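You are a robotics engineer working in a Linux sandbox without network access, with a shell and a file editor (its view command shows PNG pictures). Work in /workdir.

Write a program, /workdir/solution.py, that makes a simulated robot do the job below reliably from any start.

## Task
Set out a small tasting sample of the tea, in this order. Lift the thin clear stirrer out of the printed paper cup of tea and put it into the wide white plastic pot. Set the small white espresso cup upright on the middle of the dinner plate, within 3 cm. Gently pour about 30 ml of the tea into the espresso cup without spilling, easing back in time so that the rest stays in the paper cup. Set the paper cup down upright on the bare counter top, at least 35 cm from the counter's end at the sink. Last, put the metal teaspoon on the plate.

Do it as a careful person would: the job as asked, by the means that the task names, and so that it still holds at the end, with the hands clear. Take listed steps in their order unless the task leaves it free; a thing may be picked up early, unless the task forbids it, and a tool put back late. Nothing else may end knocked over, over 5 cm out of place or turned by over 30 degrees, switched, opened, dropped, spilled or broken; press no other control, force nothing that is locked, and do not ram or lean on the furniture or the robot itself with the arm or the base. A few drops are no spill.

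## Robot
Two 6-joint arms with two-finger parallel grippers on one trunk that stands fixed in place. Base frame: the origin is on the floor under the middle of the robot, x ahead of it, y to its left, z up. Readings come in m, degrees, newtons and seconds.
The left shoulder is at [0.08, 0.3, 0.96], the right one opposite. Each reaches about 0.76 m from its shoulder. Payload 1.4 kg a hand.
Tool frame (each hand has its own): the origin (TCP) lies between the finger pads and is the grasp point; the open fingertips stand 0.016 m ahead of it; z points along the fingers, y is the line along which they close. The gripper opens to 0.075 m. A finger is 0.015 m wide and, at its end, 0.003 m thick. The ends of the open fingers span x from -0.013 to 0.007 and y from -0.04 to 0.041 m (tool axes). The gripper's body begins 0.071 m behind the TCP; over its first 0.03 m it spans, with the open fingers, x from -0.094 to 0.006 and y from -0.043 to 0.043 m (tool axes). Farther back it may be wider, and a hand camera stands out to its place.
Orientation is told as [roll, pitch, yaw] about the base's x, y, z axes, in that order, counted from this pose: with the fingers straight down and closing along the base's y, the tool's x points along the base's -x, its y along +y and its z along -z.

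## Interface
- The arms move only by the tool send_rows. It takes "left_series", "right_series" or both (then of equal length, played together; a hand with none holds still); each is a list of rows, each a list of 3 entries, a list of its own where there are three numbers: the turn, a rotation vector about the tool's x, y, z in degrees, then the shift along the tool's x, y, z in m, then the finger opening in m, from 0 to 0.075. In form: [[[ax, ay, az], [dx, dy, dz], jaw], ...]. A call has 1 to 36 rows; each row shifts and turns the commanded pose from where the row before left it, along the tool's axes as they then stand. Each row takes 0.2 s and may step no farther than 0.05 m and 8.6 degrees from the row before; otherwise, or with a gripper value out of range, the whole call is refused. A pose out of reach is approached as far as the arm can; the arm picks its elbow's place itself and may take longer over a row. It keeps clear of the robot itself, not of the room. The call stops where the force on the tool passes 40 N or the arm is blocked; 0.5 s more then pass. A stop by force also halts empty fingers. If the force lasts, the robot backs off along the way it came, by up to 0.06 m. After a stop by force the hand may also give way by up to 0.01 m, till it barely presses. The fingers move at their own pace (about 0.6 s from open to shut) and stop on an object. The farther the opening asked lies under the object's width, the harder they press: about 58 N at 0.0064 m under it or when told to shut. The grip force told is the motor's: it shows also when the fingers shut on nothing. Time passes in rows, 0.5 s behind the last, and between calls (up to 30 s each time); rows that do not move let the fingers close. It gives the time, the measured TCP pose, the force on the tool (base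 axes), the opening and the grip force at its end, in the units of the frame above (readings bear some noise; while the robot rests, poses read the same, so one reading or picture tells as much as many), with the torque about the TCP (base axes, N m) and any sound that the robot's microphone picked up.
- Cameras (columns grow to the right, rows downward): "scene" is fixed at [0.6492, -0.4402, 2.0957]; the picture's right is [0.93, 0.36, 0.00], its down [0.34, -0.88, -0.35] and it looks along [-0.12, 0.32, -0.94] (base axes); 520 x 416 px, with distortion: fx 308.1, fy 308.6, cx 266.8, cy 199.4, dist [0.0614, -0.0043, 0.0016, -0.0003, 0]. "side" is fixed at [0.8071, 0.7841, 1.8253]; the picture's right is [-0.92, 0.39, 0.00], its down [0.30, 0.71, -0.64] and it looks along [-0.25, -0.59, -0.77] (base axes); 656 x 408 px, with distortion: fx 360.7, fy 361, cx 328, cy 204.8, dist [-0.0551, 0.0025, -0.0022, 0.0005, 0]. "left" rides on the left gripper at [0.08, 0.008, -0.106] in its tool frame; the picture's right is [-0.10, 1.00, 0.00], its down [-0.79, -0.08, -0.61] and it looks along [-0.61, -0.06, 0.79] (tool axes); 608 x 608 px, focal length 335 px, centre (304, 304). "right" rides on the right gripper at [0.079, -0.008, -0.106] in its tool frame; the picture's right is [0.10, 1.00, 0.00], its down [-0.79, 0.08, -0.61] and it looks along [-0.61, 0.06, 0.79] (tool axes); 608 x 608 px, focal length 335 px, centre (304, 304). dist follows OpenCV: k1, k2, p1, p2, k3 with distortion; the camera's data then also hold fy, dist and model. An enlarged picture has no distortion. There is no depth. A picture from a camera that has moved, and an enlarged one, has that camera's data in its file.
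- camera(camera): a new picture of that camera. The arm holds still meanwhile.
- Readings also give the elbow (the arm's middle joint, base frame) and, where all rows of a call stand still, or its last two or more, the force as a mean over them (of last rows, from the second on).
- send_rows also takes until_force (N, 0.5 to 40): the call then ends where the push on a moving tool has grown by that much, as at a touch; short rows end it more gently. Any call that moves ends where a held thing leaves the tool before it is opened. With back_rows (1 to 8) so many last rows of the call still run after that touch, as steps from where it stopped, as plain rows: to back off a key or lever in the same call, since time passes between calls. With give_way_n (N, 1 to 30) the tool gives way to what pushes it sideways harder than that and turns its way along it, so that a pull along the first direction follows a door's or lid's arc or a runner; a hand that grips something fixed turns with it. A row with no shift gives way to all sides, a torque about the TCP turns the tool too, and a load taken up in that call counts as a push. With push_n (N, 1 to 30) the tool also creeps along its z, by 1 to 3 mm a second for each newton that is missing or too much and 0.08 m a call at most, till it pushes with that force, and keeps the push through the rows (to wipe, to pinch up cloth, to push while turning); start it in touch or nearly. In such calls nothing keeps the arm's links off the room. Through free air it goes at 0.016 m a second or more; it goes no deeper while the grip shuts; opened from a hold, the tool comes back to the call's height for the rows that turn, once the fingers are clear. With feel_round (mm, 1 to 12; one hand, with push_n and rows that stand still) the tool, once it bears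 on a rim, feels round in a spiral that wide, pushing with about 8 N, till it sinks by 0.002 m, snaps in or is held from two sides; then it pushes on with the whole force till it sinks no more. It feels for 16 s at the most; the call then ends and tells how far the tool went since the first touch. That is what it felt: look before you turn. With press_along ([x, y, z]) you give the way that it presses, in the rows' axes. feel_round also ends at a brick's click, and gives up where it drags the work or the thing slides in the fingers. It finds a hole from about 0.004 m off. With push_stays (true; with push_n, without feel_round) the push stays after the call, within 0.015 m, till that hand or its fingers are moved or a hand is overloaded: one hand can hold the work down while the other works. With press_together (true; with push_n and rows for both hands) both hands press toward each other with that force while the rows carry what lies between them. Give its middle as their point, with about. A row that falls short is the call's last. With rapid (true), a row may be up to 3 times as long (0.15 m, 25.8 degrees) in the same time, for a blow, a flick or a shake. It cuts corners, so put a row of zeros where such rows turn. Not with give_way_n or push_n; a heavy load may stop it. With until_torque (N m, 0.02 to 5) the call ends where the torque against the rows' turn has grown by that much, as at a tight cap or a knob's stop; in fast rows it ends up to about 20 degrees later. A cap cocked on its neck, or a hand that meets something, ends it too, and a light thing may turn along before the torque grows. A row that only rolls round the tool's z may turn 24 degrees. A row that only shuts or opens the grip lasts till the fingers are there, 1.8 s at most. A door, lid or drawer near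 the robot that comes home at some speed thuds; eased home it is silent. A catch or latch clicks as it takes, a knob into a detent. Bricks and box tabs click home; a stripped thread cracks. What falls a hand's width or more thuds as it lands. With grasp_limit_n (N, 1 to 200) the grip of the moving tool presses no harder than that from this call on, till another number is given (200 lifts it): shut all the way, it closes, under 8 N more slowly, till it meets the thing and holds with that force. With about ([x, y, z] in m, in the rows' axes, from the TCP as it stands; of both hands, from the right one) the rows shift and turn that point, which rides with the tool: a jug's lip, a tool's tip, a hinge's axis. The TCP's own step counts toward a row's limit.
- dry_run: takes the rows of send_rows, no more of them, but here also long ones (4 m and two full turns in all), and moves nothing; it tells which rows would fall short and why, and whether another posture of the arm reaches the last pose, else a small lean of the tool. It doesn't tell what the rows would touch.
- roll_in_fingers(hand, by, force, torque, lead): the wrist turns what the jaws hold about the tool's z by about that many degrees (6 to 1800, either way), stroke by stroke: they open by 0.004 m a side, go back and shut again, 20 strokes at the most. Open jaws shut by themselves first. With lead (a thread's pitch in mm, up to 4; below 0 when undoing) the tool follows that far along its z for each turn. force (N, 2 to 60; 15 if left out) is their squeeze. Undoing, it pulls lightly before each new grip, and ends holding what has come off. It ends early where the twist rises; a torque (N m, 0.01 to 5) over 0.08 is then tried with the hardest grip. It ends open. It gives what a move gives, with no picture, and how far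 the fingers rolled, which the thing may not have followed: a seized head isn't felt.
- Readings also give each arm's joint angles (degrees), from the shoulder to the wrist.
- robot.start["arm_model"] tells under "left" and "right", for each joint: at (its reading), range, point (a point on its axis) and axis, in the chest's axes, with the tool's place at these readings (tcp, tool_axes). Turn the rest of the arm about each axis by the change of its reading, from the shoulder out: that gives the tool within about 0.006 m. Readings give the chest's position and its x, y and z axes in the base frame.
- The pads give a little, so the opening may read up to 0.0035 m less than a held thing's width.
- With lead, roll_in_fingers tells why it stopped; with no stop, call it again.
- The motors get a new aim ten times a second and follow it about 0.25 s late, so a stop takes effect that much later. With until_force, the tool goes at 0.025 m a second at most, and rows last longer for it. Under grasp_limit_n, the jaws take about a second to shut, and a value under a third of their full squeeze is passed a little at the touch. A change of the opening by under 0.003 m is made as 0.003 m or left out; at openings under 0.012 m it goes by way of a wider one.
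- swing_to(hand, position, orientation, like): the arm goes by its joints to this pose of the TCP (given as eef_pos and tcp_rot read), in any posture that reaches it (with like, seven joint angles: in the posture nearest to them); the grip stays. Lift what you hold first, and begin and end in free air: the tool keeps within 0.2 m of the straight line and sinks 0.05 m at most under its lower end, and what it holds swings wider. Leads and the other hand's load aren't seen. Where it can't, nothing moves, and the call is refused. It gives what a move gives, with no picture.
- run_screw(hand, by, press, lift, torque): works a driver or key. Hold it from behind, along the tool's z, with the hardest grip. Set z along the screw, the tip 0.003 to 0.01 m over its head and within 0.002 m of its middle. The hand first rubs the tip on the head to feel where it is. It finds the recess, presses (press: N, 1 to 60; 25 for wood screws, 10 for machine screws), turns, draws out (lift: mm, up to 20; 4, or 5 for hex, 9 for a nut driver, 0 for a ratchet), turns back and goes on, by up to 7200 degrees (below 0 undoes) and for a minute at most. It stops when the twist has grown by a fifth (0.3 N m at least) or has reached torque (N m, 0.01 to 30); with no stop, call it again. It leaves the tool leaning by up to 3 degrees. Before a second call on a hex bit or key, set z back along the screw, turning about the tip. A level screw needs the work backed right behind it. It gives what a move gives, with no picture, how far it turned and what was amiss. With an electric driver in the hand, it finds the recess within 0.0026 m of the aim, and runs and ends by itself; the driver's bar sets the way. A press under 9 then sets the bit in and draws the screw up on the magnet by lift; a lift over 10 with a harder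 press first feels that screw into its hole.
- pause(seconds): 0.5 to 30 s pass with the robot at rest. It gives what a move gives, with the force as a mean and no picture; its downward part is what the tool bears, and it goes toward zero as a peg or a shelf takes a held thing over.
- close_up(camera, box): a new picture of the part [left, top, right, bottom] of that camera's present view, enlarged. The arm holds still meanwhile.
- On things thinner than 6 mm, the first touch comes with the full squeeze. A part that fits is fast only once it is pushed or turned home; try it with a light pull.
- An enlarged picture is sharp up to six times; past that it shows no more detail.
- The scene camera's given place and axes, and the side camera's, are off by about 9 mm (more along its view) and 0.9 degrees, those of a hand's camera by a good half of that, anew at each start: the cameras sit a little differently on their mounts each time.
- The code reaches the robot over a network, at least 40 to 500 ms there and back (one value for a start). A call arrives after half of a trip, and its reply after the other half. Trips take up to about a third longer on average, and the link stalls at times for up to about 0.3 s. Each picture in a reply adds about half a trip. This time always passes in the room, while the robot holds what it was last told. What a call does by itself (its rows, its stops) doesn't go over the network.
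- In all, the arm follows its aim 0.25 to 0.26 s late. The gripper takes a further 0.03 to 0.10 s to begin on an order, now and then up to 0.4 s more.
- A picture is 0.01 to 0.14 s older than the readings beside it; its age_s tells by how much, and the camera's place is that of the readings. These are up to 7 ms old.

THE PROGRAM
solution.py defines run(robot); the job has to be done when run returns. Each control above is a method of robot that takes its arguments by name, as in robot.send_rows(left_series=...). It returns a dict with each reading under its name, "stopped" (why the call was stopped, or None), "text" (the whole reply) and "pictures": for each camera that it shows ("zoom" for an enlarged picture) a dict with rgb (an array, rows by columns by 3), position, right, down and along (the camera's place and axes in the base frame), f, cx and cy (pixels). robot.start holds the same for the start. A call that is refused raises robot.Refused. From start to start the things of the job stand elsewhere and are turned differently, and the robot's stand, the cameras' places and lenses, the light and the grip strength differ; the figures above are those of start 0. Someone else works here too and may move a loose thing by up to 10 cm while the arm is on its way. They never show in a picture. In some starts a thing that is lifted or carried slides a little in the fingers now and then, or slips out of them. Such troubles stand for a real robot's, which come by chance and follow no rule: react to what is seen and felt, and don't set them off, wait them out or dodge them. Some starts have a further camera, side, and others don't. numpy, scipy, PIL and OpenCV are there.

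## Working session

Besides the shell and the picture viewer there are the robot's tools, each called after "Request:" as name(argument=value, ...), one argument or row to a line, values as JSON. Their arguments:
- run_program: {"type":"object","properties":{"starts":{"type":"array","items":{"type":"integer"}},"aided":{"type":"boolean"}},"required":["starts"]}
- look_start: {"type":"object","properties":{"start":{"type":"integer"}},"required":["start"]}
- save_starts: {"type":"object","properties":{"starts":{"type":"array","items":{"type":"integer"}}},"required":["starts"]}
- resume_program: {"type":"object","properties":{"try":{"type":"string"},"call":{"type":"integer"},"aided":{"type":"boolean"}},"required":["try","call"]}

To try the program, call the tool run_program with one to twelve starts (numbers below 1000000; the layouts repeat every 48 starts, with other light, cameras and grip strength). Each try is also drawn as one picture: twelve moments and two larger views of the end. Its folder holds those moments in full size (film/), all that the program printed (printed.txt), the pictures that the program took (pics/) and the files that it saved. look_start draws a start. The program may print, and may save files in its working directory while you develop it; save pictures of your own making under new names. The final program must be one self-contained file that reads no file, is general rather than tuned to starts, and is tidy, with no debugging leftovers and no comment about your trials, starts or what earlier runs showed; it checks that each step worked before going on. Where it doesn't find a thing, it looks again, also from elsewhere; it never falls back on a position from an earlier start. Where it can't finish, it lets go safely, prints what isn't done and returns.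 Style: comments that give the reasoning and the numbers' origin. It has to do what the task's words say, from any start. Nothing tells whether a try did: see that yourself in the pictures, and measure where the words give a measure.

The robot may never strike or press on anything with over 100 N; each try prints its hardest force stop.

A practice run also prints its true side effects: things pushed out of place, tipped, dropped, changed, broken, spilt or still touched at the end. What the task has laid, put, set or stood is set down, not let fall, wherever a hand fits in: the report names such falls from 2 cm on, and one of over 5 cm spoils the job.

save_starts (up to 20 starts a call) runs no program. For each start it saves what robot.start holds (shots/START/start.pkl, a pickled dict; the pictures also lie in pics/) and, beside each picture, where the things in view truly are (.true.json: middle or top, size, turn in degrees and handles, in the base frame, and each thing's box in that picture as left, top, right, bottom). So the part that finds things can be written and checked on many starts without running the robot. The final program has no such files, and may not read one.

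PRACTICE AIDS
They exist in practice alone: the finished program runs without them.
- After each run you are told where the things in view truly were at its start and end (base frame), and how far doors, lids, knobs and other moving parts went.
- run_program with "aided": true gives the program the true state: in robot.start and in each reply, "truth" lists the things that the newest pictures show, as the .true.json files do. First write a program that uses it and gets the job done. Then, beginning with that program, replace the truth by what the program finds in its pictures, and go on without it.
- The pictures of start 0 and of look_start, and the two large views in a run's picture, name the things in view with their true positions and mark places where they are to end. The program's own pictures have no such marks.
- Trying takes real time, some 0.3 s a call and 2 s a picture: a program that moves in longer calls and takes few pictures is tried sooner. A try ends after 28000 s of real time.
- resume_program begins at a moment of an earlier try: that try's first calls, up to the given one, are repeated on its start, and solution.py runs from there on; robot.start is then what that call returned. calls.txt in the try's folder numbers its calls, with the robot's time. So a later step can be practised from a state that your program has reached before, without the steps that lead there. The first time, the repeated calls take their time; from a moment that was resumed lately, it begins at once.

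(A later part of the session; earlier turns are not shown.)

```bash
cd /workdir; cat src/b_things.py
```

```text
# ---------------------------------------------------------------------------- the things
# The shapes are taken from enlarged pictures of the things and are good to 1 mm.
# A thing's own frame has its origin under its middle, z up; `pose` is where it is believed to be.

FINGERTIP = np.array([0.007, 0.0, 0.016])   # the corner that is lowest when the fingers slant down
NEARBY = np.stack(combinations(*[np.arange(-15, 16) * 0.001] * 2, [0]), 1)   # the shifts that a close look tries


class Thing:
    name = ""
    radius = 0.0      # of the circle that it fills on the counter
    turns = (0.0,)    # the turns about z that a search has to try
    hull = None       # points whose convex hull encloses it

    # The likeness that will do, and that ends a search. Clutter can mimic nearly half of a thing's edges.
    likely, sure = 0.52, 0.6

    opening, parting = 0.075, 0.075   # between the fingers on the way in, and on the way out
    shut, squeeze = 0.0, 20           # the opening asked and the newtons allowed in the grip
    give = 0.0                        # the share by which each newton of grip narrows it
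    widths = (-1, 1)                  # what such a grip can read; anything, if it is too thin to be felt
    approach = (0.0, 0.0)             # how far back and up from the grasp the last straight move begins
    glide = 0.0                       # how far back it hovers before it is set down, which saves reach

    def __init__(self, pose=None, vessel=None):
        self.pose = pose
        self.vessel = vessel           # what it stands in, if anything
        self.seen = pose is not None   # whether the last look found it,
        self.view = None               # and in which close-up

    @property
    def place(self):
        return self.pose[:3, 3]

    def outline(self, eye):
        """Its edges in its own frame, as seen from `eye` in that frame."""
        raise NotImplementedError

    def edges(self, eye, pose=None):
        """Its edges in the room, as seen from `eye`."""
        pose = self.pose if pose is None else pose
        return placed(self.outline(pose[:3, :3].T @ (eye - pose[:3, 3])), pose)

    def sign(self):
        """Outlines that show from every side and all have to be there, for searching the counter."""
        return [self.outline(UP)]

    def examine(self, view, guess):
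        """Its likeness near the guess in a close-up, which is the share of its edges found, and its pose there."""
        match = edge_match(view, edge_field(view, 1.0), self.edges(view.eye, guess), NEARBY)
        near = shifted(guess, NEARBY[match.argmax()])
        points, along = self.edges(view.eye, near)
        x, found, *_ = fit(view, lambda x: (points + [*x, 0], along), [0, 0], [0.005, 0.005], (3, 2, 2))
        return found.mean(), shifted(near, [*x, 0])

    def grasps(self):
        """Tool poses that can take it, its pose in the tool's frame after each, and a cost for each."""
        raise NotImplementedError

    def landings(self, grip):
        """The grips to reckon with when it is set down from this one, and a cost for each."""
        return grip[None], 0.0

    def posts(self):
        """Upright cylinders (x, y, radius, top) that enclose it where it stands."""
        return [(x, y, 0.006, z) for x, y, z in carry(self.pose, self.hull)]


class Vessel(Thing):
    """A round vessel; `profile` lists (outer radius, height) from its foot to its rim."""
    profile = None
    wall = 0.0        # the rim's thickness
    inset = 0.0       # how far within the profile its hollow lies,
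    floor = 0.003     # and how high that begins

    def __init__(self):
        super().__init__()
        self.radius, self.height = self.profile[-1]
        self.hull = np.vstack([circle(self.inside(z) + self.inset, z, 16)[0] for z in np.linspace(0, self.height, 9)])

    def inside(self, height):
        return np.interp(height, self.profile[:, 1], self.profile[:, 0]) - self.inset

    def holds(self, level, tilt=0.0):
        """Millilitres under a level surface that meets the wall's low side at this height."""
        z, step = np.linspace(self.floor, level, 400, retstep=True)
        r = self.inside(z)
        # Each slice is wet beyond a chord, whose distance from the axis shrinks toward the floor.
        chord = np.clip((self.inside(level) - (level - z) / np.tan(np.radians(tilt) + 1e-9)) / r, -1, 1)
        return 1e6 * step * (r * r * (np.arccos(chord) - chord * np.sqrt(1 - chord ** 2))).sum()

    def tilt_that_leaves(self, millilitres):
        tilts = np.arange(85.0, 0, -1)
        return np.interp(millilitres, [self.holds(self.height, t) for t in tilts], tilts)

    def outline(self, eye):
        steps = np.diff(self.profile, axis=0)
        normals = np.vstack([[0, -1], unit(np.c_[steps[:, 1], -steps[:, 0]]), [0, 1]])
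        parts = []
        for k, (r, z) in enumerate(self.profile):
            points, along = circle(r, z, int(r / 0.0005))   # a point every 3 mm
            out = np.cross(along, UP)
            below, above = (((n[0] * out + n[1] * UP) * (eye - points)).sum(1) > 0 for n in normals[k:k + 2])
            if k == len(steps):
                # On the near side the rim shows against the inside, so its inner edge is the clear one.
                points = points - self.wall * out * (below & above)[:, None]
                shows = below | above
            else:
                shows = below != above
                parts += self.flanks(eye, k, normals[k + 1])
            parts.append((points[shows], along[shows]))
        return join(parts)

    def flanks(self, eye, k, normal):
        """The two lines along which the view grazes the wall between rings k and k + 1."""
        (r0, z0), (r1, z1) = self.profile[k:k + 2]
        cos = (normal[0] * r0 - normal[1] * (eye[2] - z0)) / (normal[0] * np.hypot(*eye[:2]) + 1e-9)
        if abs(cos) >= 1:
            return []
        lines = [np.array([r0 * out + z0 * UP, r1 * out + z1 * UP])
                 for out in heading(bearing(eye) + np.array([1, -1]) * np.degrees(np.arccos(cos)))]
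        return [polyline(ends, [int(np.linalg.norm(np.cross(ends[1] - ends[0], unit(eye))) / 0.003) + 1])
                for ends in lines]

    def sign(self):
        return [circle(self.radius, self.height, 72)]

    def shows(self, points, eye):
        """Which points in or over it an eye above sees clear of the rim."""
        over_rim = points[..., 2] - self.place[2] - self.height
        at_rim = points - (eye - points) * (over_rim / (eye - points)[..., 2])[..., None]
        out = np.linalg.norm((at_rim - self.place)[..., :2], axis=-1) - self.radius
        return (out < -self.wall - 0.0015) | ((out > 0.0015) & (over_rim > 0))

    def landings(self, grip):
        """Once it has swung between the pads, it may have to land on an edge of its foot.
        From 12 degrees it drops flat by 5 mm; it would topple at 30."""
        lean = np.arange(-12, 13, 3.0)
        edge = self.profile[0, 0] * np.abs(np.sin(np.radians(lean)))
        return rigid(about(1, lean) @ grip[:3, :3], grip[:3, 3] - edge[:, None] * grip[:3, 2]), (lean / 5) ** 2

    def posts(self):
        return [(*self.place[:2], self.radius, self.place[2] + self.height)]


class Pot(Vessel):
    name, profile, wall, inset = "plastic pot", np.array([(0.036, 0), (0.0452, 0.0615)]), 0.0025, 0.0025


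class PaperCup(Vessel):
    name, profile, wall, inset = "paper cup", np.array([(0.0234, 0), (0.0348, 0.0884)]), 0.0008, 0.0022
    give = 0.0097
    # It is 64.5 mm wide at the pads and yields 1.6 N a millimetre, so 56 mm asks for about 12 N,
    # twice what keeps it from slipping.
    shut, widths, approach = 0.056, (0.045, 0.068), (0.065, 0.01)

    def grasps(self):
        """From the side, with the fingers flat enough to leave the front of the rim free to pour.
        The flatter grasp is higher up, for the camera under the hand. Its x then points ahead."""
        azimuth, pitch = combinations(np.arange(0, 360, 7.5), [25, 30])
        own = rigid(pointing(0.0, pitch), [-0.006, 0, 0] + np.interp(pitch, [25, 30], [0.057, 0.052])[:, None] * UP)
        return rigid(about(2, azimuth), self.place) @ own, np.linalg.inv(own), 0.3 * (pitch < 30)


class EspressoCup(Vessel):
    """Its handle, 7 mm thick, lies along its own x and reaches 51 mm from the axis."""
    name, wall, inset = "espresso cup", 0.0034, 0.0039
    profile = np.array([(0.0176, 0), (0.0278, 0.0204), (0.0308, 0.0556)])
    handle = polyline(np.array([[0.033, 0, 0.0455], [0.042, 0, 0.0465], [0.0475, 0, 0.039],
                                [0.0455, 0, 0.027], [0.037, 0, 0.02]]), [6, 5, 4, 3])
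    widths, approach, glide = (0.052, 0.064), (0.045, 0.035), 0.015

    def grasps(self):
        """Round its body, with the handle between the fingers or well ahead of their tips."""
        azimuth, pitch = combinations(np.r_[-48:49:6, 156:205:6], [28, 32, 37, 43, 50])
        height = np.interp(pitch, [28, 37], [0.048, 0.04])
        own = rigid(pointing(azimuth, pitch), height[:, None] * UP - 0.004 * heading(azimuth))
        near_finger = np.where(azimuth < 90, azimuth / 48, (azimuth - 180) / 24)
        return self.pose @ own, np.linalg.inv(own), 0.3 * near_finger ** 4 + 0.1 * ((pitch - 38) / 10) ** 2

    def posts(self):
        return super().posts() + [(*(self.place + out * self.pose[:3, 0])[:2], 0.005, self.place[2] + 0.05)
                                  for out in (0.036, 0.046)]


class Plate(Thing):
    name, radius, height = "dinner plate", 0.12, 0.024
    floor = 0.005   # height of its flat middle
    hull = circle(radius, 0.02, 24)[0]

    def outline(self, eye):
        """Its edge and both sides of the blue line."""
        return join([circle(0.1197, 0.0201, 120), circle(0.1113, 0.0195, 70), circle(0.1073, 0.0191, 70)])

    def surface(self, points, radius=0.0):
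        """How high it stands within `radius` of these points: flat out to 72 mm, then a raised border."""
        out = np.linalg.norm((points - self.place)[..., :2], axis=-1)
        out = np.clip(self.radius, out - radius, out + radius)
        return COUNTER + np.interp(out, [0.072, 0.088, 0.12, 0.125], [self.floor, 0.017, 0.023, 0])

    def posts(self):
        return []


class Flat(Thing):
    """A thin thing that lies along its own x."""
    radius = 0.02
    opening, parting, approach, glide = 0.034, 0.022, (0.01, 0.04), 0.01
    pinches = {}                    # the places along it where it may be taken, each with a cost
    skews = (-30, -15, 0, 15, 30)   # by how much the fingers may come askew

    def grasps(self):
        """From either end, with the fingertips down on the counter. Fingers that come askew turn it
        into line as they shut, so its grip is the same as without."""
        end, along, askew, pitch = combinations([0, 180], list(self.pinches), self.skews, [40, 45, 52, 60, 70, 80])
        pinch, axes = along[:, None] * [1, 0, 0], pointing(end, pitch)
        own = rigid(axes, -axes @ FINGERTIP - 0.003 * heading(end))
        return (self.pose @ rigid(about(2, askew), pinch) @ own, np.linalg.inv(shifted(own, pinch)),
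                0.1 * ((pitch - 60) / 20) ** 2 + 0.6 * (askew / 30) ** 2 + [self.pinches[x] for x in along])


class Spoon(Flat):
    """140 mm long with its bowl toward its own x; the handle arches up to the neck."""
    name, turns, widths = "teaspoon", np.arange(0, 360, 6.0), (0.001, 0.012)
    side = np.array([[-0.07, 0.002, 0.003], [-0.066, 0.0045, 0.003], [-0.045, 0.0045, 0.002],
                     [-0.02, 0.0037, 0.007], [0.0, 0.003, 0.011], [0.022, 0.0023, 0.013]])
    bowl = heading(np.arange(-160, 161, 20.0)) @ [[0.0225, 0, -0.002], [0, 0.0145, 0], [0, 0, 0]] + [0.0475, 0, 0.0095]
    hull = np.vstack([side, side * [1, -1, 1], bowl[::2], [[0.0475, 0, 0.0]]])
    pinches = {-0.004: 0.0, -0.02: 0.3}   # near its balance
    likely, sure = 0.38, 0.5              # it mirrors the counter, so stretches of its edge fade

    def sign(self):
        return [join([polyline(self.side * [1, y, 1], [1, 10, 12, 10, 10]) for y in (1, -1)]),
                polyline(self.bowl, [3] * 16)]

    def outline(self, eye):
        return join(self.sign())

    def examine(self, view, guess):
        """Straight edges abound, so handle and bowl are judged apart and both have to agree.
        On the plate's border it lies rolled."""
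        parts, field, tries = self.sign(), edge_field(view, 1.0), []
        rolls = [0, -16, 16, -32, 32] if guess[2, 3] > COUNTER else [0]
        for angle, roll in zip(*combinations(np.arange(-8, 9, 2), rolls)):
            turned = guess @ rigid(about(2, angle) @ about(0, roll))
            match = np.prod([np.maximum(edge_match(view, field, placed(part, turned), NEARBY), 0) for part in parts], 0)
            tries.append((np.sqrt(match.max()), shifted(turned, NEARBY[match.argmax()])))
        likeness, near = max(tries, key=lambda t: t[0])

        def pose_at(x):
            return rigid(about(2, x[2]) @ near[:3, :3], near[:3, 3] + [x[0], x[1], 0])

        best = fit(view, lambda x: placed(join(parts), pose_at(x)), np.zeros(3), [0.003, 0.003, 2], (3, 2, 2))
        pose = pose_at(best.x)
        return likeness, rigid(about(2, bearing(pose[:3, 0])), pose[:3, 3])


class Stirrer(Thing):
    """A strip 115 x 6 x 2 mm. Its origin is its foot, its z runs along it, its y lies level."""
    name, length = "stirrer", 0.115
    hull = np.linspace(0, length, 13)[:, None] * UP
    opening, parting, squeeze, approach = 0.07, 0.025, 15, (0.05, 0.03)
    from_feet = np.eye(4)[None]   # its pose as told from each end that may be its foot

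    def grasps(self):
        """By its top, over the cup's mouth, about the way that it leans. Fingers that come askew
        meet over its foot and sweep its top along the rim, so that the foot does not shove the cup."""
        askew, pitch = combinations(np.arange(-45, 46, 7.5), [20, 28, 35, 45])
        azimuth, slant = bearing(self.pose[:3, 2]) + askew, tilt_of(self.pose)
        sweep = self.length * np.sin(np.radians(slant)) * np.sin(np.radians(askew))
        excess = sweep - np.clip(sweep, -0.022, 0.022)   # the open fingers have to pass it with 13 mm to spare
        held = rigid(about(2, azimuth) @ about(1, slant), self.place - excess[:, None] * heading(azimuth + 90))
        pinch = held[:, :3, 3] + (self.length - 0.003) * held[:, :3, 2] - 0.004 * heading(azimuth)
        tools = rigid(pointing(azimuth, pitch), pinch)
        return tools, np.linalg.inv(tools) @ held, 0.8 * (askew / 45) ** 2 + 0.2 * ((pitch - 35) / 15) ** 2


class FallenStirrer(Flat):
    """The stirrer as it lies on the counter, if it has slipped out of the fingers."""
    name, squeeze = Stirrer.name, Stirrer.squeeze
    hull = (Stirrer.hull - Stirrer.length / 2 * UP) @ about(1, -90) + 0.001 * UP
    from_feet = rigid(about(1, -90) @ about(2, [0, 180]), Stirrer.length / 2 * UP)
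    pinches = {-0.048: 0.0, -0.03: 0.3, 0.03: 0.3, 0.048: 0.0}
    skews, opening = np.arange(-45, 46, 15), 0.04   # it may lie crosswise where the hand can only point outward
    likely = 0.2   # it is faint, and if it stands on its side, only one of its edges fits

    def outline(self, eye):
        return join([polyline(self.hull[[0, -1]] + [0, y, 0], [40]) for y in (0.003, -0.003)])
```

```bash
cd /workdir; cat src/c_arm.py
```

```text
# ---------------------------------------------------------------------------- the arms
# Link sizes are those of robot.start["arm_model"], reduced to a closed form: a turntable, three
# parallel hinges and a wrist whose last two axes meet.
SHOULDER_OUT, UPPER_ARM, FOREARM, FOREARM_BEND, WRIST_LINK = 0.02, 0.2639, 0.2522, 13.78, 0.074
WRIST = np.array([-0.044, 0.0, -0.1663])   # where the last two axes meet, in the tool's frame
CAMERA, CAMERA_AXES = np.array([0.08, 0.0, -0.106]), np.array([[0, 1, 0], [-0.79, 0, -0.61], [-0.61, 0, 0.79]])
LINK_RADIUS, OPEN = 0.04, 0.075
# By how many degrees each joint's command has to lead for it to turn down, and up: its friction
# and its sag, as command less reading with the hand over the counter. The shoulder's band is worth 17 mm.
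LEAD = np.array([[-0.25, -1.5, -0.5, -1.4, -0.5, -0.55], [0.3, 0.1, 0.5, -0.4, 0.7, 0.4]])

# The hand as balls (x, y, z, radius) in the tool's frame, from side views of it. A finger's y
# counts from its pad. The hand's camera is a 2 cm cube on a rod and hangs lowest when the fingers point ahead.
FINGER_BALLS = np.array([
    [0.005, 0.001, 0.014, 0.002], [-0.004, 0.001, 0.014, 0.002], [0.003, 0.003, -0.002, 0.004],
    [-0.014, 0.003, 0.0, 0.004], [0.0, 0.006, -0.02, 0.007], [-0.026, 0.006, -0.02, 0.007],
    [-0.004, 0.012, -0.048, 0.012], [-0.035, 0.012, -0.046, 0.012], [-0.06, 0.012, -0.056, 0.011],
    [-0.082, 0.012, -0.061, 0.01]])
BODY_BALLS = np.array(
    [[x, y, -0.083, 0.016] for x in (-0.008, -0.044, -0.08) for y in (-0.032, 0, 0.032)]
    + [[-0.044, 0, -0.125, 0.033], [-0.044, 0, -0.166, 0.042], [0.092, 0, -0.122, 0.016]]
    + [[x, 0, -0.126, 0.008] for x in (0.0, 0.025, 0.05, 0.07)])

# A finger's silhouette in the hand's camera: outer edge, tip, inner edge.
FINGER_EDGE = np.array([[0.007, 0.0197, -0.04], [0.007, 0.0076, -0.011], [0.007, 0.0027, 0.016],
                        [0.007, 0.0001, 0.016], [-0.006, 0.0001, 0.0157], [-0.031, 0.0009, -0.015],
                        [-0.0433, 0.0017, -0.03]])
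FINGER_BASE = np.array([[x, y, -0.062] for x in (0.008, -0.06) for y in (0.0, 0.027)])
PALM = np.array([[x, y, z] for x in (0.008, -0.09) for y in (-0.066, 0.066) for z in (-0.063, -0.09)])


def both_fingers(points, opening):
    out = points + np.eye(points.shape[1])[1] * opening / 2
    return out, out * (1 - 2 * np.eye(points.shape[1])[1])


def straight(start, end, count=12):
    """Poses along a straight line and an even turn, both ends included."""
    share = np.linspace(0, 1, count)[:, None]
    spin = rotvec_of(start[:3, :3].T @ end[:3, :3])
    return rigid(start[:3, :3] @ turn(share * spin), start[:3, 3] + share * (end[:3, 3] - start[:3, 3]))


def backed(poses, back, up):
    """Tool poses drawn back level, against the way that the fingers point, and raised."""
    ahead = (poses[..., :3, 2] - 0.2 * poses[..., :3, 0]) * [1, 1, 0]   # x tells when the fingers point down
    return shifted(poses, up * UP - back * unit(ahead))


Sighting = namedtuple("Sighting", "fits shares")


class Misreading:
    """How the arms truly lie against their readings, as a Kalman filter's mean and covariance.

    A shift (m) and a turn of the trunk in the map and an offset for each joint (degrees) account
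    for all postures to 1.5 mm and 0.3 degrees. The shift is mostly the scene camera's own error.
    """
    SPREAD = np.array([0.02, 0.02, 0.004, 0.7, 0.9, 0.9] + [0.6, 0.7, 0.8, 2.5, 2.5, 2.5] * 2)
    # From look to look; no weight takes up the turntable's play.
    DRIFT = np.array([0.002, 0.002, 0.001, 0.05, 0.05, 0.05] + [0.3, 0.1, 0.15, 0.3, 0.3, 0.3] * 2)
    CHEST = np.array([0.0, 0.0, 0.96])

    def __init__(self):
        self.mean, self.doubt = 0 * self.SPREAD, np.diag(self.SPREAD ** 2)

    def trunk(self, error):
        return rigid(turn(np.radians(error[..., 3:6])), error[..., :3] + self.CHEST) @ rigid(place=-self.CHEST)

    def widen(self):
        """After a look that found nothing, the belief itself may be at fault."""
        self.doubt += np.diag((0.25 * self.SPREAD) ** 2)


class Arm:
    """One arm. Its poses are told as they truly are, in the frame of the map."""

    def __init__(self, cell, side):
        self.cell, self.side = cell, side
        self.sign = 1 if side == "right" else -1
        model, chest = cell.robot.start["arm_model"][side], cell.robot.start["chest position"]
        self.root = np.array([*model["point"][0][:2], model["point"][1][2]]) + chest
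        self.limits = np.delete(model["range"], 2, axis=0)   # the third entry is no joint
        self.error = cell.misreading
        self.own = np.arange(6) + (6 if side == "right" else 12)   # its joints' entries there
        self.calibrated = False
        self.mount = None          # correction of the camera's place on the hand, once measured
        self.command = self.reading()
        self.jaw = OPEN
        self.exit = None           # how far back and up it has to go to be clear of a thing
        self.load = None           # the thing held,
        self.grip = None           # and its pose in the tool's frame

    # -- where it is

    def told(self, what):
        return self.cell.readings[f"{self.side}_{what}"]

    def reading(self):
        angles = Rotation.from_euler("xyz", self.told("tcp_rot"), degrees=True)
        return rigid(angles.as_matrix() @ FINGERS_DOWN, self.told("eef_pos"))

    def from_readings(self, poses, error=None):
        error = self.error.mean if error is None else error
        return self.error.trunk(error) @ self.forward(self.inverse(poses)[0] + error[..., self.own])

    def to_readings(self, poses):
        return self.forward(self.solve(poses)[0])

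    @property
    def pose(self):
        return self.from_readings(self.reading())

    def azimuth_of(self, place):
        return bearing(place - self.root)

    # -- kinematics

    def solve(self, poses):
        """Joint readings, and the slack: the least of degrees to a joint's end and millimetres to full stretch."""
        joints, slack = self.inverse(np.linalg.inv(self.error.trunk(self.error.mean)) @ poses)
        joints = joints - self.error.mean[self.own]
        return joints, np.minimum(slack, np.minimum(joints - self.limits[:, 0], self.limits[:, 1] - joints).min(-1))

    def inverse(self, poses):
        """The same for a faultless arm whose joints have no ends."""
        wrist = poses[..., :3, 3] + poses[..., :3, :3] @ WRIST - self.root
        swing = bearing(wrist)
        axes = about(2, -swing) @ poses[..., :3, :3]
        sideways = np.degrees(np.arcsin(np.clip(axes[..., 1, 2], -1, 1)))
        dip = np.degrees(np.arctan2(-axes[..., 0, 2], -axes[..., 2, 2]))
        rest = np.swapaxes(about(1, dip) @ about(0, sideways) @ FINGERS_DOWN, -1, -2) @ axes
        out = np.hypot(wrist[..., 0], wrist[..., 1]) - SHOULDER_OUT + WRIST_LINK * np.sin(np.radians(dip))
        high = wrist[..., 2] + WRIST_LINK * np.cos(np.radians(dip))
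        span = np.hypot(out, high)
        bend = np.arccos(np.clip((span ** 2 - UPPER_ARM ** 2 - FOREARM ** 2) / (2 * UPPER_ARM * FOREARM), -1, 1))
        shoulder = np.degrees(np.arctan2(out, high)
                              - np.arctan2(FOREARM * np.sin(bend), UPPER_ARM + FOREARM * np.cos(bend)))
        elbow = np.degrees(bend) + FOREARM_BEND
        joints = np.stack([self.sign * swing, shoulder, elbow, dip + 180 - shoulder - elbow,
                           90 - self.sign * sideways, self.sign * bearing(rest[..., :, 0])], -1)
        # Near the turntable's axis, and with the wrist bent far aside, small moves need fast joints.
        return joints, np.minimum.reduce([1000 * (UPPER_ARM + FOREARM - span), 72 - np.abs(sideways),
                                          1000 * (np.hypot(wrist[..., 0], wrist[..., 1]) - 0.13)])

    def skeleton(self, joints):
        """Shoulder, elbow, end of the forearm and wrist (... x 4 x 3) of that faultless arm."""
        lean = np.radians(np.cumsum(joints[..., 1:4], -1) - [0, FOREARM_BEND, 0])
        lengths = np.array([UPPER_ARM, FOREARM, WRIST_LINK])
        out, high = (np.insert(np.cumsum(lengths * f(lean), -1), 0, 0, axis=-1) for f in (np.sin, np.cos))
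        radial = heading(self.sign * joints[..., :1])
        return self.root + (out + SHOULDER_OUT)[..., None] * radial + high[..., None] * UP

    def forward(self, joints):
        axes = (about(2, self.sign * joints[..., 0]) @ about(1, joints[..., 1:4].sum(-1) - 180)
                @ about(0, self.sign * (90 - joints[..., 4])) @ FINGERS_DOWN @ about(2, self.sign * joints[..., 5]))
        return rigid(axes, self.skeleton(joints)[..., 3, :] - axes @ WRIST)

    def around(self, start, end, count=16):
        """A path that is straight as seen from the turntable; it keeps an upright load upright."""
        swings = np.linspace(*(self.azimuth_of(p[:3, 3]) for p in (start, end)), count)
        table = rigid(about(2, swings), self.root)
        return table @ straight(np.linalg.inv(table[0]) @ start, np.linalg.inv(table[-1]) @ end, count)

    def by_joints(self, start, end, count=16):
        path = self.from_readings(self.forward(np.linspace(self.solve(start)[0], self.solve(end)[0], count)))
        return np.concatenate([start[None], path[1:-1], end[None]])

    def facing(self, azimuth, radius, height, pitch):
        """A tool pose that points straight away from the turntable."""
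        return rigid(pointing(azimuth, pitch), self.root * [1, 1, 0] + radius * heading(azimuth) + height * UP)

    def balls(self, poses, opening, grips=None, load=None):
        """Balls (... x n x 4) that stand for the hand, its load and the arm's links at these poses."""
        own = np.vstack([*both_fingers(FINGER_BALLS, opening), BODY_BALLS])
        bones = self.skeleton(self.solve(poses)[0]) + self.error.mean[:3]
        links = [bones[..., k, :] + share * (bones[..., k + 1, :] - bones[..., k, :])
                 for k, count in enumerate((5, 5, 2)) for share in np.arange(count) / count]
        middles, radii = [carry(poses, own[:, :3]), np.stack(links, -2)], [own[:, 3], [LINK_RADIUS] * len(links)]
        if grips is not None:
            hull = (load or self.load).hull
            middles, radii = middles + [carry(poses @ grips, hull)], radii + [[0.001] * len(hull)]
        middles = np.concatenate(middles, -2)
        return np.concatenate([middles, np.concatenate(radii)[:, None] + 0 * middles[..., :1]], -1)

    # -- moving

    def send(self, commands, **options):
        """Plays poses, told as readings, one to a row; returns why it stopped, or None."""
        for first in range(0, len(commands), 36):   # the most rows that a call takes
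            chain = np.concatenate([self.command[None], commands[first:first + 36]])
            steps = np.linalg.inv(chain[:-1]) @ chain[1:]
            rows = [[np.degrees(rotvec_of(s[:3, :3])).tolist(), s[:3, 3].tolist(), self.jaw] for s in steps]
            reply = self.cell.call("send_rows", **{f"{self.side}_series": rows}, **options)
            self.command = chain[-1]
            # The joints' give explains 2 cm and 3 degrees; beyond that the robot has dropped the rest of its aim.
            reached = self.reading()
            short = shift_between(self.command, reached) > 0.035 or turn_between(self.command, reached) > 6
            if reply["stopped"] or short or "out of reach" in reply["text"]:
                self.command = reached
                return reply["stopped"] or "out of reach"
        return None

    def follow(self, path, speed, spin, keep_lag):
        """Runs along a path that begins at the tool, easing in and out, at up to m/s and degrees/s."""
        path = self.to_readings(path)
        spins = rotvec_of(np.swapaxes(path[:-1, :3, :3], 1, 2) @ path[1:, :3, :3])
        moves = np.diff(path[:, :3, 3], axis=0)
        joint_moves = np.abs(np.diff(self.inverse(path)[0], axis=0)).max(1)
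        seconds = np.maximum.reduce([np.linalg.norm(moves, axis=1) / speed, joint_moves / 45,
                                     np.degrees(np.linalg.norm(spins, axis=1)) / spin]) + 1e-6
        clock = np.r_[0, np.cumsum(seconds)]
        count = int(np.ceil(clock[-1] / 0.2)) + 2   # a row takes 0.2 s; the first and last two are slower
        pace = np.minimum(np.minimum(np.arange(1, count + 1), np.arange(count, 0, -1)) / 3, 1)
        pace = np.minimum(pace * max(1, clock[-1] / 0.2 / pace.sum()), 1)
        at = np.interp(np.cumsum(pace) / pace.sum() * clock[-1], clock, np.arange(len(path)))
        k = np.minimum(at.astype(int), len(moves) - 1)
        part = (at - k)[:, None]
        poses = rigid(path[k, :3, :3] @ turn(part * spins[k]), path[k, :3, 3] + part * moves[k])
        return self.send(self.leading(poses, keep_lag))

    def leading(self, poses, keep_lag):
        """Commands that bring the soft joints to these readings: each runs ahead of its joint,
        the way that it turns. A lag beyond the usual fades out, unless it is to be kept."""
        joints = self.inverse(np.concatenate([self.reading()[None], poses]))[0]
        lead, commands = self.inverse(self.command)[0] - joints[0], [self.command]
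        excess = np.array([np.minimum(lead - LEAD[0], 0), np.maximum(lead - LEAD[1], 0)])
        for aim, step, left in zip(joints[1:], np.diff(joints, axis=0), np.linspace(1, keep_lag, len(joints))[1:]):
            lead = np.clip(lead + 4 * step, *(LEAD + left * excess))
            command = self.forward(np.clip(aim + lead, *self.limits.T))
            # A row may step 0.05 m and 8.6 degrees.
            rows = max(shift_between(command, commands[-1]) / 0.049, turn_between(command, commands[-1]) / 8.5)
            commands.extend(straight(commands[-1], command, int(rows) + 2)[1:])
        return np.array(commands[1:])

    def go(self, path, speed, spin, keep_lag=False):
        """A move that has to get through."""
        stopped = self.follow(path, speed, spin, keep_lag)
        if self.load is not None:
            if not self.holding():
                raise Trouble(f"the {self.load.name} has slipped out of the fingers")
            self.firm_up()
        if stopped and stopped != "out of reach":
            raise Trouble(f"the {self.side} arm was stopped: {stopped}")

    def slide(self, goal, speed=0.08, spin=25.0, keep_lag=False):
        self.go(straight(self.pose, goal), speed, spin, keep_lag)

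    def touch_down(self, goal):
        """Comes down on the goal and feels for the surface: there the tool stops following its command."""
        self.slide(goal, 0.04)
        heights = [self.pose[2, 3]]
        for _ in range(8):
            self.slide(shifted(self.pose, -0.004 * UP), keep_lag=True)
            heights.append(self.pose[2, 3])
            # Friction alone can swallow a step or two, so a stall well above the goal has to last.
            steps = 1 if heights[-1] < goal[2, 3] + 0.003 else 3
            if len(heights) > steps and heights[-1 - steps] - heights[-1] < 0.0015 * steps:
                return
        raise Trouble(f"the {self.side} hand finds nothing under it")

    def settle(self, goal, within=0.002, tries=3):
        """Works the command against the joints' friction till the tool is at the goal."""
        for _ in range(tries):
            if shift_between(self.pose, goal) < within and turn_between(self.pose, goal) < 1.4:
                return
            self.slide(goal, keep_lag=True)

    def set_jaw(self, opening, **options):
        self.jaw = float(opening)
        self.send(self.command[None], **options)
        return self.told("gripper_width")

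    def holding(self):
        """Whether the fingers still feel their load. The robot may report it lost when the grip has
        merely slackened, so that is no reason to open them."""
        low, high = self.load.widths
        return low < self.told("gripper_width") < high and self.told("gripper_force") > 3

    def firm_up(self):
        """A yielding cup that has slid sits narrower between the pads and presses less.
        The jaws' least step, 3 mm, wins back 4 N; two such steps will not dent it."""
        if self.load.give and self.told("gripper_force") < 10.5 and self.jaw > self.load.shut - 0.005:
            self.set_jaw(self.jaw - 0.0032)

    # -- looking

    def picture(self, box=None):
        """A picture of the hand's camera, or a part of it enlarged, told in the tool's frame."""
        if box is None:
            view = View(self.cell.call("camera", camera=self.side)["pictures"][self.side])
        else:
            view = View(self.cell.call("close_up", camera=self.side, box=box)["pictures"]["zoom"])
        view = view.moved(np.linalg.inv(self.reading()))
        if self.mount is None:
            self.mount = self.measure_mount(view)
        return view.moved(self.mount).without(PALM)

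    def past_fingers(self, view):
        """Such a picture told in the map, with the fingers and their load masked."""
        hulls = list(both_fingers(np.vstack([FINGER_EDGE, FINGER_BASE]), self.told("gripper_width")))
        if self.load is not None:
            hulls.append(carry(self.grip, self.load.hull))
        return view.without(*hulls).moved(self.pose)

    def close_up(self, view, place, across=0.2):
        """Such a picture anew, enlarged to this much around the place, down to 0.4 mm a pixel."""
        span = view.focal[0] * max(across, 0.0004 * view.size[1]) / np.linalg.norm(place - view.eye)
        return self.past_fingers(self.picture(view.box(view.project(place), max(1, view.size[1] / span))))

    def measure_mount(self, view):
        """The camera sits up to 1 cm beside its given place and 2 cm before or behind it.
        The fingers in its picture tell where."""
        points, along = polyline(FINGER_EDGE, [20, 12, 4, 8, 14, 10])
        outline = np.vstack(both_fingers(points, self.told("gripper_width"))), np.vstack(both_fingers(along, 0))
        shifts = box_of_shifts(view, 0.014, 0.001, 0.03, 0.002)
        start = np.r_[shifts[edge_match(view, edge_field(view, 1.2), outline, shifts).argmax()], 0, 0, 0]
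        x, found, *_ = fit(view, lambda x: placed(outline, rigid(turn(x[3:]), x[:3])), start, [0.008] * 6, (4, 3, 2, 2))
        if found.mean() < 0.8:
            raise Trouble(f"the {self.side} camera does not show its fingers")
        return np.linalg.inv(rigid(turn(x[3:]), x[:3]))

    def sight(self, view, anchor=None):
        """Learns how the arm truly lies by laying the map's things on a picture of its camera.

        All but the anchor may stand 2 mm off their places. Nothing is learnt unless the anchor fits,
        or with none in view the whole. Tells that, and the share of its edges that each thing in view shows.
        """
        view, reading, pose, error = self.past_fingers(view), self.reading(), self.pose, self.error
        things = [anchor] * (anchor is not None) + [t for t in self.cell.landmarks() if t is not anchor]
        outlines = [self.in_sight(view, t, things) for t in things]
        owner = np.concatenate([np.full(len(o[0]), k) for k, o in enumerate(outlines)])
        points, along = join(outlines)
        if len(points) < 25:
            return Sighting(False, {})
        # The picture tells the tool's pose only: six blends of the errors, each of unit spread.
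        doubt = error.doubt + np.diag(error.DRIFT ** 2 * np.isin(np.arange(18), np.r_[:6, self.own]))
        root = np.linalg.cholesky(doubt)
        moves = self.from_readings(reading, error.mean + 0.01 * root.T) - pose
        blends = root @ np.linalg.svd(moves.reshape(18, 16))[0][:, :6]

        def outline_at(x):
            off = np.pad(np.resize(x[6:], (len(things), 2)), ((0, 0), (0, 1))) * [[t is not anchor] for t in things]
            true = self.from_readings(reading, error.mean + blends @ x[:6])
            return placed((points + 0.002 * off[owner], along), pose @ np.linalg.inv(true))

        start = np.pad(rough_fit(view, outline_at, np.ones(6)), (0, 2 * len(things)))
        x, found, seen, left = fit(view, outline_at, start, np.ones(len(start)), (4, 3, 2, 2))
        shares = {t: found[owner == k].sum() / seen[owner == k].sum()
                  for k, t in enumerate(things) if seen[owner == k].sum() >= 25}
        fits = shares[anchor] > anchor.likely if anchor in shares else found.sum() > 0.6 * max(seen.sum(), 150)
        fits = fits and np.linalg.norm(x[:6]) < 5
        self.cell.note("sight", self, view, outline_at(x), things[0], (fits, shares, x), self.from_readings(reading, error.mean + blends @ x[:6]))  # DEBUG
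        if fits:
            error.mean = error.mean + blends @ x[:6]
            error.doubt = doubt - blends @ (np.eye(6) - left[:6, :6]) @ blends.T
            self.calibrated = True
        return Sighting(fits, shares)

    @staticmethod
    def in_sight(view, thing, things):
        """The part of a thing's outline that neither the hand nor a nearer vessel hides."""
        def distance(t):
            return np.linalg.norm(t.place - view.eye)

        nearer = [carry(t.pose, t.hull) for t in things if isinstance(t, Vessel) and t is not thing
                  and (distance(t) < distance(thing) or not isinstance(thing, Vessel))]
        points, along = thing.edges(view.eye)
        shows = sample(view.without(*nearer).clear, view.project(points)) > 0.99
        shows &= (points - view.eye) @ view.axes[2] > 0.02
        return points[shows], along[shows]

    def check_grip(self, view):
        """Measures how the held vessel sits in the fingers; returns whether it was seen there."""
        points, along = self.load.edges(view.eye, self.grip)
        outline = points * [1, 1 - self.load.give * self.told("gripper_force"), 1], along

        def slip(x):
            return rigid(turn(x[3:]), x[:3])

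        def fitted(start, spread):
            x, found, seen, _ = fit(view, lambda x: placed(outline, slip(x)), start, spread, (4, 3, 2, 2))
            return found.sum() / max(seen.sum(), 20), x

        share, x = fitted(np.zeros(6), [0.002, 0.002, 0.002, 0.03, 0.03, 0.03])
        if share < 0.7:
            # Between the pads it mostly slides and swings about their common axis; a knock can also roll it.
            slides = np.stack(combinations(range(-12, 13), range(-2, 3), range(-5, 6)), 1) * [0.0015, 0.002, 0.003]
            field, tries = edge_field(view, 1.5), []
            for swing, roll in np.radians(combinations(np.arange(-21, 22, 3), [-6, 0, 6])).T:
                match = edge_match(view, field, placed(outline, rigid(turn([0, swing, roll]))), slides)
                match -= 0.03 * ((slides ** 2).sum(1) / 0.015 ** 2 + (swing / 0.3) ** 2 + (roll / 0.15) ** 2)
                tries.append((match.max(), *slides[match.argmax()], 0, swing, roll))
            slid = fitted(max(tries)[1:], [0.008, 0.003, 0.008, 0.03, 0.15, 0.06])
            if slid[0] > share + 0.08:
                share, x = slid
        self.cell.note("grip", self, view, placed(outline, slip(x)), self.load, share, slip(x))  # DEBUG
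        if share > self.load.likely:
            self.grip = slip(x) @ self.grip
        return share > self.load.likely
```

```bash
cd /workdir; cat src/d_survey.py
```

```text
# ---------------------------------------------------------------------------- the survey

def correlate(image, stencil):
    return cv2.filter2D(image, -1, stencil, borderType=cv2.BORDER_CONSTANT)


def peaks(chart, thing, count):
    """The poses at which the thing's sign best fits a view from straight above."""
    field, parts = edge_field(chart, 1.0), thing.sign()
    level = COUNTER + parts[0][0][:, 2].mean()
    best, best_turn = np.full(field.shape[:2], -1.0), np.zeros(field.shape[:2])
    for angle in thing.turns:
        below_eye, score = rigid(about(2, angle), [*chart.eye[:2], COUNTER]), 1.0
        for part in parts:
            px, normal = pixel_normals(chart, placed(part, below_eye))
            px = (px - chart.centre).round().astype(int)
            half = np.abs(px).max()
            stencil = np.zeros((2 * half + 1, 2 * half + 1, 2), np.float32)
            np.add.at(stencil, (px[:, 1] + half, px[:, 0] + half), doubled(normal) / len(px))
            match = sum(correlate(field[..., k], stencil[..., k]) for k in (0, 1))
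            score = score * np.maximum(match, 0) ** (1 / len(parts))
        best_turn[score > best] = angle
        best = np.maximum(best, score)
    found = []
    for _ in range(count):
        row, column = np.unravel_index(best.argmax(), best.shape)
        x, y, _ = chart.on_level(np.array([column, row]), level)
        found.append((best[row, column], rigid(about(2, best_turn[row, column]), [x, y, COUNTER])))
        cv2.circle(best, (int(column), int(row)), int(0.03 * chart.focal[0] / (chart.eye[2] - level)), -1.0, -1)
    return found


class Chart(View):
    """Pictures from one eye, merged into a view straight down on a rectangle of the counter.
    `ground` holds the point of the counter for each of its pixels, which are `pixel` wide."""

    def __init__(self, views, low, high, pixel):
        x, y = np.meshgrid(np.arange(high[0], low[0], -pixel), np.arange(high[1], low[1], -pixel), indexing="ij")
        self.ground, self.pixel = np.dstack([x, y, np.full_like(x, COUNTER)]), pixel
        eye, colour, weight = views[0].eye, 0, 1e-9
        for view in views:
            px = view.project(self.ground)
            # Each picture fades out toward its border, so that no seam passes for an edge.
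            fade = np.clip(np.minimum(px, view.size - 1 - px).min(-1), 0, 30) * (sample(view.clear, px) + 1e-6)
            colour, weight = colour + sample(view.rgb, px) * fade[..., None], weight + fade
        super().__init__({"rgb": (colour / weight[..., None]).astype(np.float32), "position": eye,
                          "right": [0, -1, 0], "down": [-1, 0, 0], "along": -UP, "f": (eye[2] - COUNTER) / pixel,
                          "cx": (high[1] - eye[1]) / pixel + 0.5, "cy": (high[0] - eye[0]) / pixel + 0.5})
        self.clear = cv2.erode((weight > 0.5).astype(np.float32), np.ones((7, 7)))


def counter_edges(chart, plate):
    """The x of the counter's front edge and the y of its end at the sink."""
    xs, ys = chart.ground[:, 0, 0], chart.ground[0, :, 1]
    # The end is the first dark gap to the right of the plate; a median along it passes over the things.
    rows = np.abs(xs - plate.place[0] + 0.08) < 0.2
    light = np.ma.median(np.ma.array(chart.lab[rows, :, 0], mask=chart.clear[rows] < 1), axis=0).filled(0)
    beside = ys < plate.place[1] - plate.radius - 0.01
    dark = beside & (light < 0.62 * np.median(light[beside][:40]))
    end = ys[dark.argmax() if dark.any() else -1]
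    # The front is the first long straight edge between the plate and the robot.
    columns = (ys > end + 0.03) & (ys < end + 0.75)
    crosswise = -edge_field(chart, 1.2)[:, columns, 0]
    crosswise = cv2.dilate(crosswise, np.ones((3, 1))).sum(1) / (chart.clear[:, columns].sum(1) + 20)
    line = (xs < plate.place[0] - plate.radius - 0.01) & (crosswise > 0.45)
    return xs[line.argmax() if line.any() else -1], end


def steel(chart, front, end):
    """Which points of the chart lie on the counter and have its grey hue."""
    x, y = chart.ground[..., 0], chart.ground[..., 1]
    on_top = (x > front) & (y > end) & (chart.clear > 0)
    grey = np.median(chart.lab[on_top & (x < front + 0.3) & (y < end + 0.7)], axis=0)
    return on_top & (np.linalg.norm(cv2.GaussianBlur(chart.lab - grey, (0, 0), 1.2)[..., 1:], axis=-1) < 10)


def bare_room(chart, front, end):
    """For each point of the chart, the radius of plain counter around it."""
    lab = cv2.GaussianBlur(chart.lab, (0, 0), 1.2)
    slope = np.sqrt(sum((cv2.Sobel(lab, -1, dx, 1 - dx, scale=1 / 8) ** 2).sum(2) for dx in (0, 1)))
    # Stains and glare change by under 2 Lab units a pixel, the edges of things by more.
    plain = steel(chart, front, end) & (slope < 2)
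    room = cv2.distanceTransform(np.pad(plain, 1).astype(np.uint8), cv2.DIST_L2, 5)[1:-1, 1:-1] * chart.pixel
    # Plain patches on other things are cut off from the largest one, which is the counter.
    _, patch = cv2.connectedComponents((room > 0.01).astype(np.uint8))
    return room * (patch == np.bincount(patch[patch > 0], minlength=2).argmax())


def tea_level(view, vessel):
    """Height of the tea's edge on the inner wall, or None if the vessel shows no tea."""
    levels = np.arange(vessel.floor + 0.001, vessel.height - 0.008, 0.0002)[:, None, None]
    out = heading(np.arange(0, 360, 3.0))
    edge = vessel.place + vessel.inside(levels) * out + levels * UP
    shows = vessel.shows(edge, view.eye) * sample(view.clear, view.project(edge))
    tea, wet, dry, wall = ((sample(view.lab, view.project(edge + side * out)) * shows[..., None]).sum(1)
                           / (shows.sum(1)[:, None] + 10) + 1e-6 for side in (-0.005, -0.0008, 0.0008, 0.002))
    # Shade darkens the wall too, but only tea is redder than it: by 0.25 or more in a / L, shade by 0.04.
    darkening = (dry - wet)[:, 0] * (tea[:, 1] / tea[:, 0] - wall[:, 1] / wall[:, 0] > 0.1)
    return levels[darkening.argmax()].item() if darkening.max() > 4 else None


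def leaning_stirrer(view, vessel):
    """The likeliest pose of a stirrer with its foot on the vessel's floor and its shaft on the
    rim, and over how many millimetres the picture bears that out."""
    field, lengths = edge_field(view, 0.8), np.arange(0.012, Stirrer.length + 0.012, 0.003)
    pixel = np.linalg.norm(vessel.place - view.eye) / view.focal[0]

    def weigh(lean, askew, back):
        foot = vessel.place + 0.006 * UP - (back * (vessel.inside(0.006) - 0.003))[:, None] * heading(lean + askew)
        axis = unit(vessel.place + vessel.height * UP + (vessel.inside(vessel.height) - 0.003) * heading(lean) - foot)
        points = foot[:, None] + lengths[:, None] * axis[:, None]
        px = view.project(points)
        step = (px[:, -1:] - px[:, :1]) / (len(lengths) - 1)
        normal = unit(step[..., ::-1] * [1, -1])
        # It looks 2 to 6 mm wide as it is twisted, and both its edges have to show. Past its top they have to end.
        weight = vessel.shows(points, view.eye) * np.where(lengths < Stirrer.length, 1, -0.5)
        evidence = -np.inf
        for half in np.array([0.0011, 0.0017, 0.0024, 0.0031]) / pixel:
            edges = [(sample(field, px + side * normal) * doubled(normal)).sum(-1) for side in (half, -half)]
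            evidence = np.maximum(evidence, ((np.maximum(np.minimum(*edges), 0) - 0.15) * weight).sum(1))
        evidence = evidence * np.linalg.norm(step[:, 0], axis=1) * pixel * 1000
        slant = np.degrees(np.arccos(axis[:, 2]))
        # Mostly it slides right across; that settles what one picture leaves open.
        return evidence - 2 * (1 - back) - 2 * (askew / 30) ** 2, foot, bearing(axis), slant

    coarse = np.array(combinations(np.arange(0, 360, 1.5), np.arange(-48, 49, 4), [1, 0.6, 0.2, -0.3]))
    likely = coarse[:, np.argsort(-weigh(*coarse)[0])[:40]]
    nudges = np.array(combinations([-0.5, 0, 0.5], [-1.4, 0, 1.4], [-0.13, 0, 0.1]))
    evidence, foot, lean, slant = weigh(*(likely[:, :, None] + nudges[:, None]).reshape(3, -1))
    best = evidence.argmax()
    return rigid(about(2, lean[best]) @ about(1, slant[best]), foot[best]), evidence[best]


def lying_stirrer(chart, front, end):
    """The same for a stirrer on the counter: a strip that is lighter than the grey on both its sides, and that ends."""
    light, pixel = chart.lab[..., 0], chart.pixel
    usable, px = steel(chart, front, end).astype(np.float32), np.dstack(np.indices(light.shape)[::-1])
    half = round((Stirrer.length / 2 + 0.012) / pixel)
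    steps, tries = np.arange(-half, half + 1), []
    for angle in np.arange(0, 180, 1.5):
        along = -heading(angle)[1::-1]   # the chart has -y to the right and -x downward
        sides = [px + side / pixel * along[::-1] * [1, -1] for side in (0.006, -0.006)]
        ridge = np.clip((light - np.maximum(*(sample(light, side) for side in sides))) - 1.5, -1, 1)
        ridge *= usable * np.minimum(*(sample(usable, side) for side in sides))
        stencil = np.zeros((len(steps),) * 2, np.float32)
        columns, rows = (half + np.outer(along, steps)).round().astype(int)
        np.add.at(stencil, (rows, columns), np.where(np.abs(steps) * pixel < Stirrer.length / 2, 1, -0.5))
        evidence = correlate(ridge, stencil)
        tries.append((1000 * pixel * evidence.max(), angle, *chart.ground.reshape(-1, 3)[evidence.argmax()]))
    evidence, angle, *place = max(tries)
    return rigid(about(2, angle), place), evidence


def handle_bearing(view, cup):
    """Which way the espresso cup's handle points."""
    angles = np.arange(0, 360, 2.0)
    handles = band(placed(cup.handle, rigid(about(2, angles), cup.place)), 0.0033, view.eye)
    rim = carry(cup.pose, circle(cup.radius, cup.height, 24)[0])
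    return angles[agreement(view, edge_field(view.without(rim, rim=1), 0.8), handles).mean(1).argmax()]


class Overhead:
    """The scene camera. What it shows is the map; each arm finds its own place in that map."""

    def __init__(self, cell):
        self.cell = cell
        self.lens = View(cell.robot.start["pictures"]["scene"])
        self.correction = None   # of its given place, once gauged

    def prepared(self, picture):
        view = View(picture) if self.correction is None else View(picture).moved(self.correction)
        for arm in self.cell.arms:
            for *middle, radius in arm.balls(arm.pose, arm.jaw, arm.grip):
                size = view.focal[0] * (radius + 0.004) / np.linalg.norm(middle - view.eye)
                cv2.circle(view.clear, view.project(np.array(middle)).round().astype(int).tolist(), int(size), 0, -1)
        return view

    def enlarge(self, middle, zoom):
        reply = self.cell.call("close_up", camera="scene", box=self.lens.box(middle, zoom))
        return self.prepared(reply["pictures"]["zoom"])

    def close_up(self, place, across=0.2):
        """The sharpest picture that shows this much around the place, down to the shapes' own 0.6 mm a pixel."""
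        span = self.lens.focal[0] * max(across, 0.0006 * self.lens.size[1]) / np.linalg.norm(place - self.lens.eye)
        return self.enlarge(self.lens.project(place), min(6.0, self.lens.size[1] / span))

    def chart(self):
        """All that the arms can reach, from one plain picture."""
        view = self.prepared(self.cell.call("camera", camera="scene")["pictures"]["scene"])
        return Chart([view], (0.15, -1.0), (1.0, 0.8), 0.0025)

    def fine_chart(self, low, high, pixel=0.0011):
        """A rectangle of the counter, pieced together from as many enlargements as it takes."""
        ground = np.stack(combinations(*np.linspace(low, high, 25).T, [COUNTER]), 1)
        px = self.lens.project(ground)
        px = px[((px > 0) & (px < self.lens.size)).all(1)]
        zoom = np.clip((self.lens.eye[2] - COUNTER) / self.lens.focal[0] / pixel, 1, 6)
        counts = np.ceil(np.ptp(px, axis=0) / (0.9 * self.lens.size / zoom))
        cell_size = np.ptp(px, axis=0) / counts + 1e-6
        tiles = np.unique((px - px.min(0)) // cell_size, axis=0)
        return Chart([self.enlarge(px.min(0) + (t + 0.5) * cell_size, zoom) for t in tiles], low, high, pixel)

    def gauge(self, plate, guess):
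        """The camera's given height is off by up to 3 cm; the size of the plate, if it is at the guess, tells."""
        view = self.close_up(guess[:3, 3], 0.3)
        points, along = plate.edges(view.eye, guess)
        ray = (guess[:3, 3] - view.eye) / (guess[:3, 3] - view.eye)[2]
        moves = np.array([[1, 0, 0], [0, 1, 0], ray])
        tries = np.stack(combinations(*[np.arange(-8, 9) * 0.0015] * 2, np.arange(-5, 6) * 0.01), 1)
        start = tries[edge_match(view, edge_field(view, 1.2), (points, along), tries @ moves).argmax()]
        x, found, *_ = fit(view, lambda x: (points + x @ moves, along), start, [0.01, 0.01, 0.03], (3, 2, 2))
        if found.mean() > 0.7:
            self.correction = rigid(place=-x[2] * ray)
```

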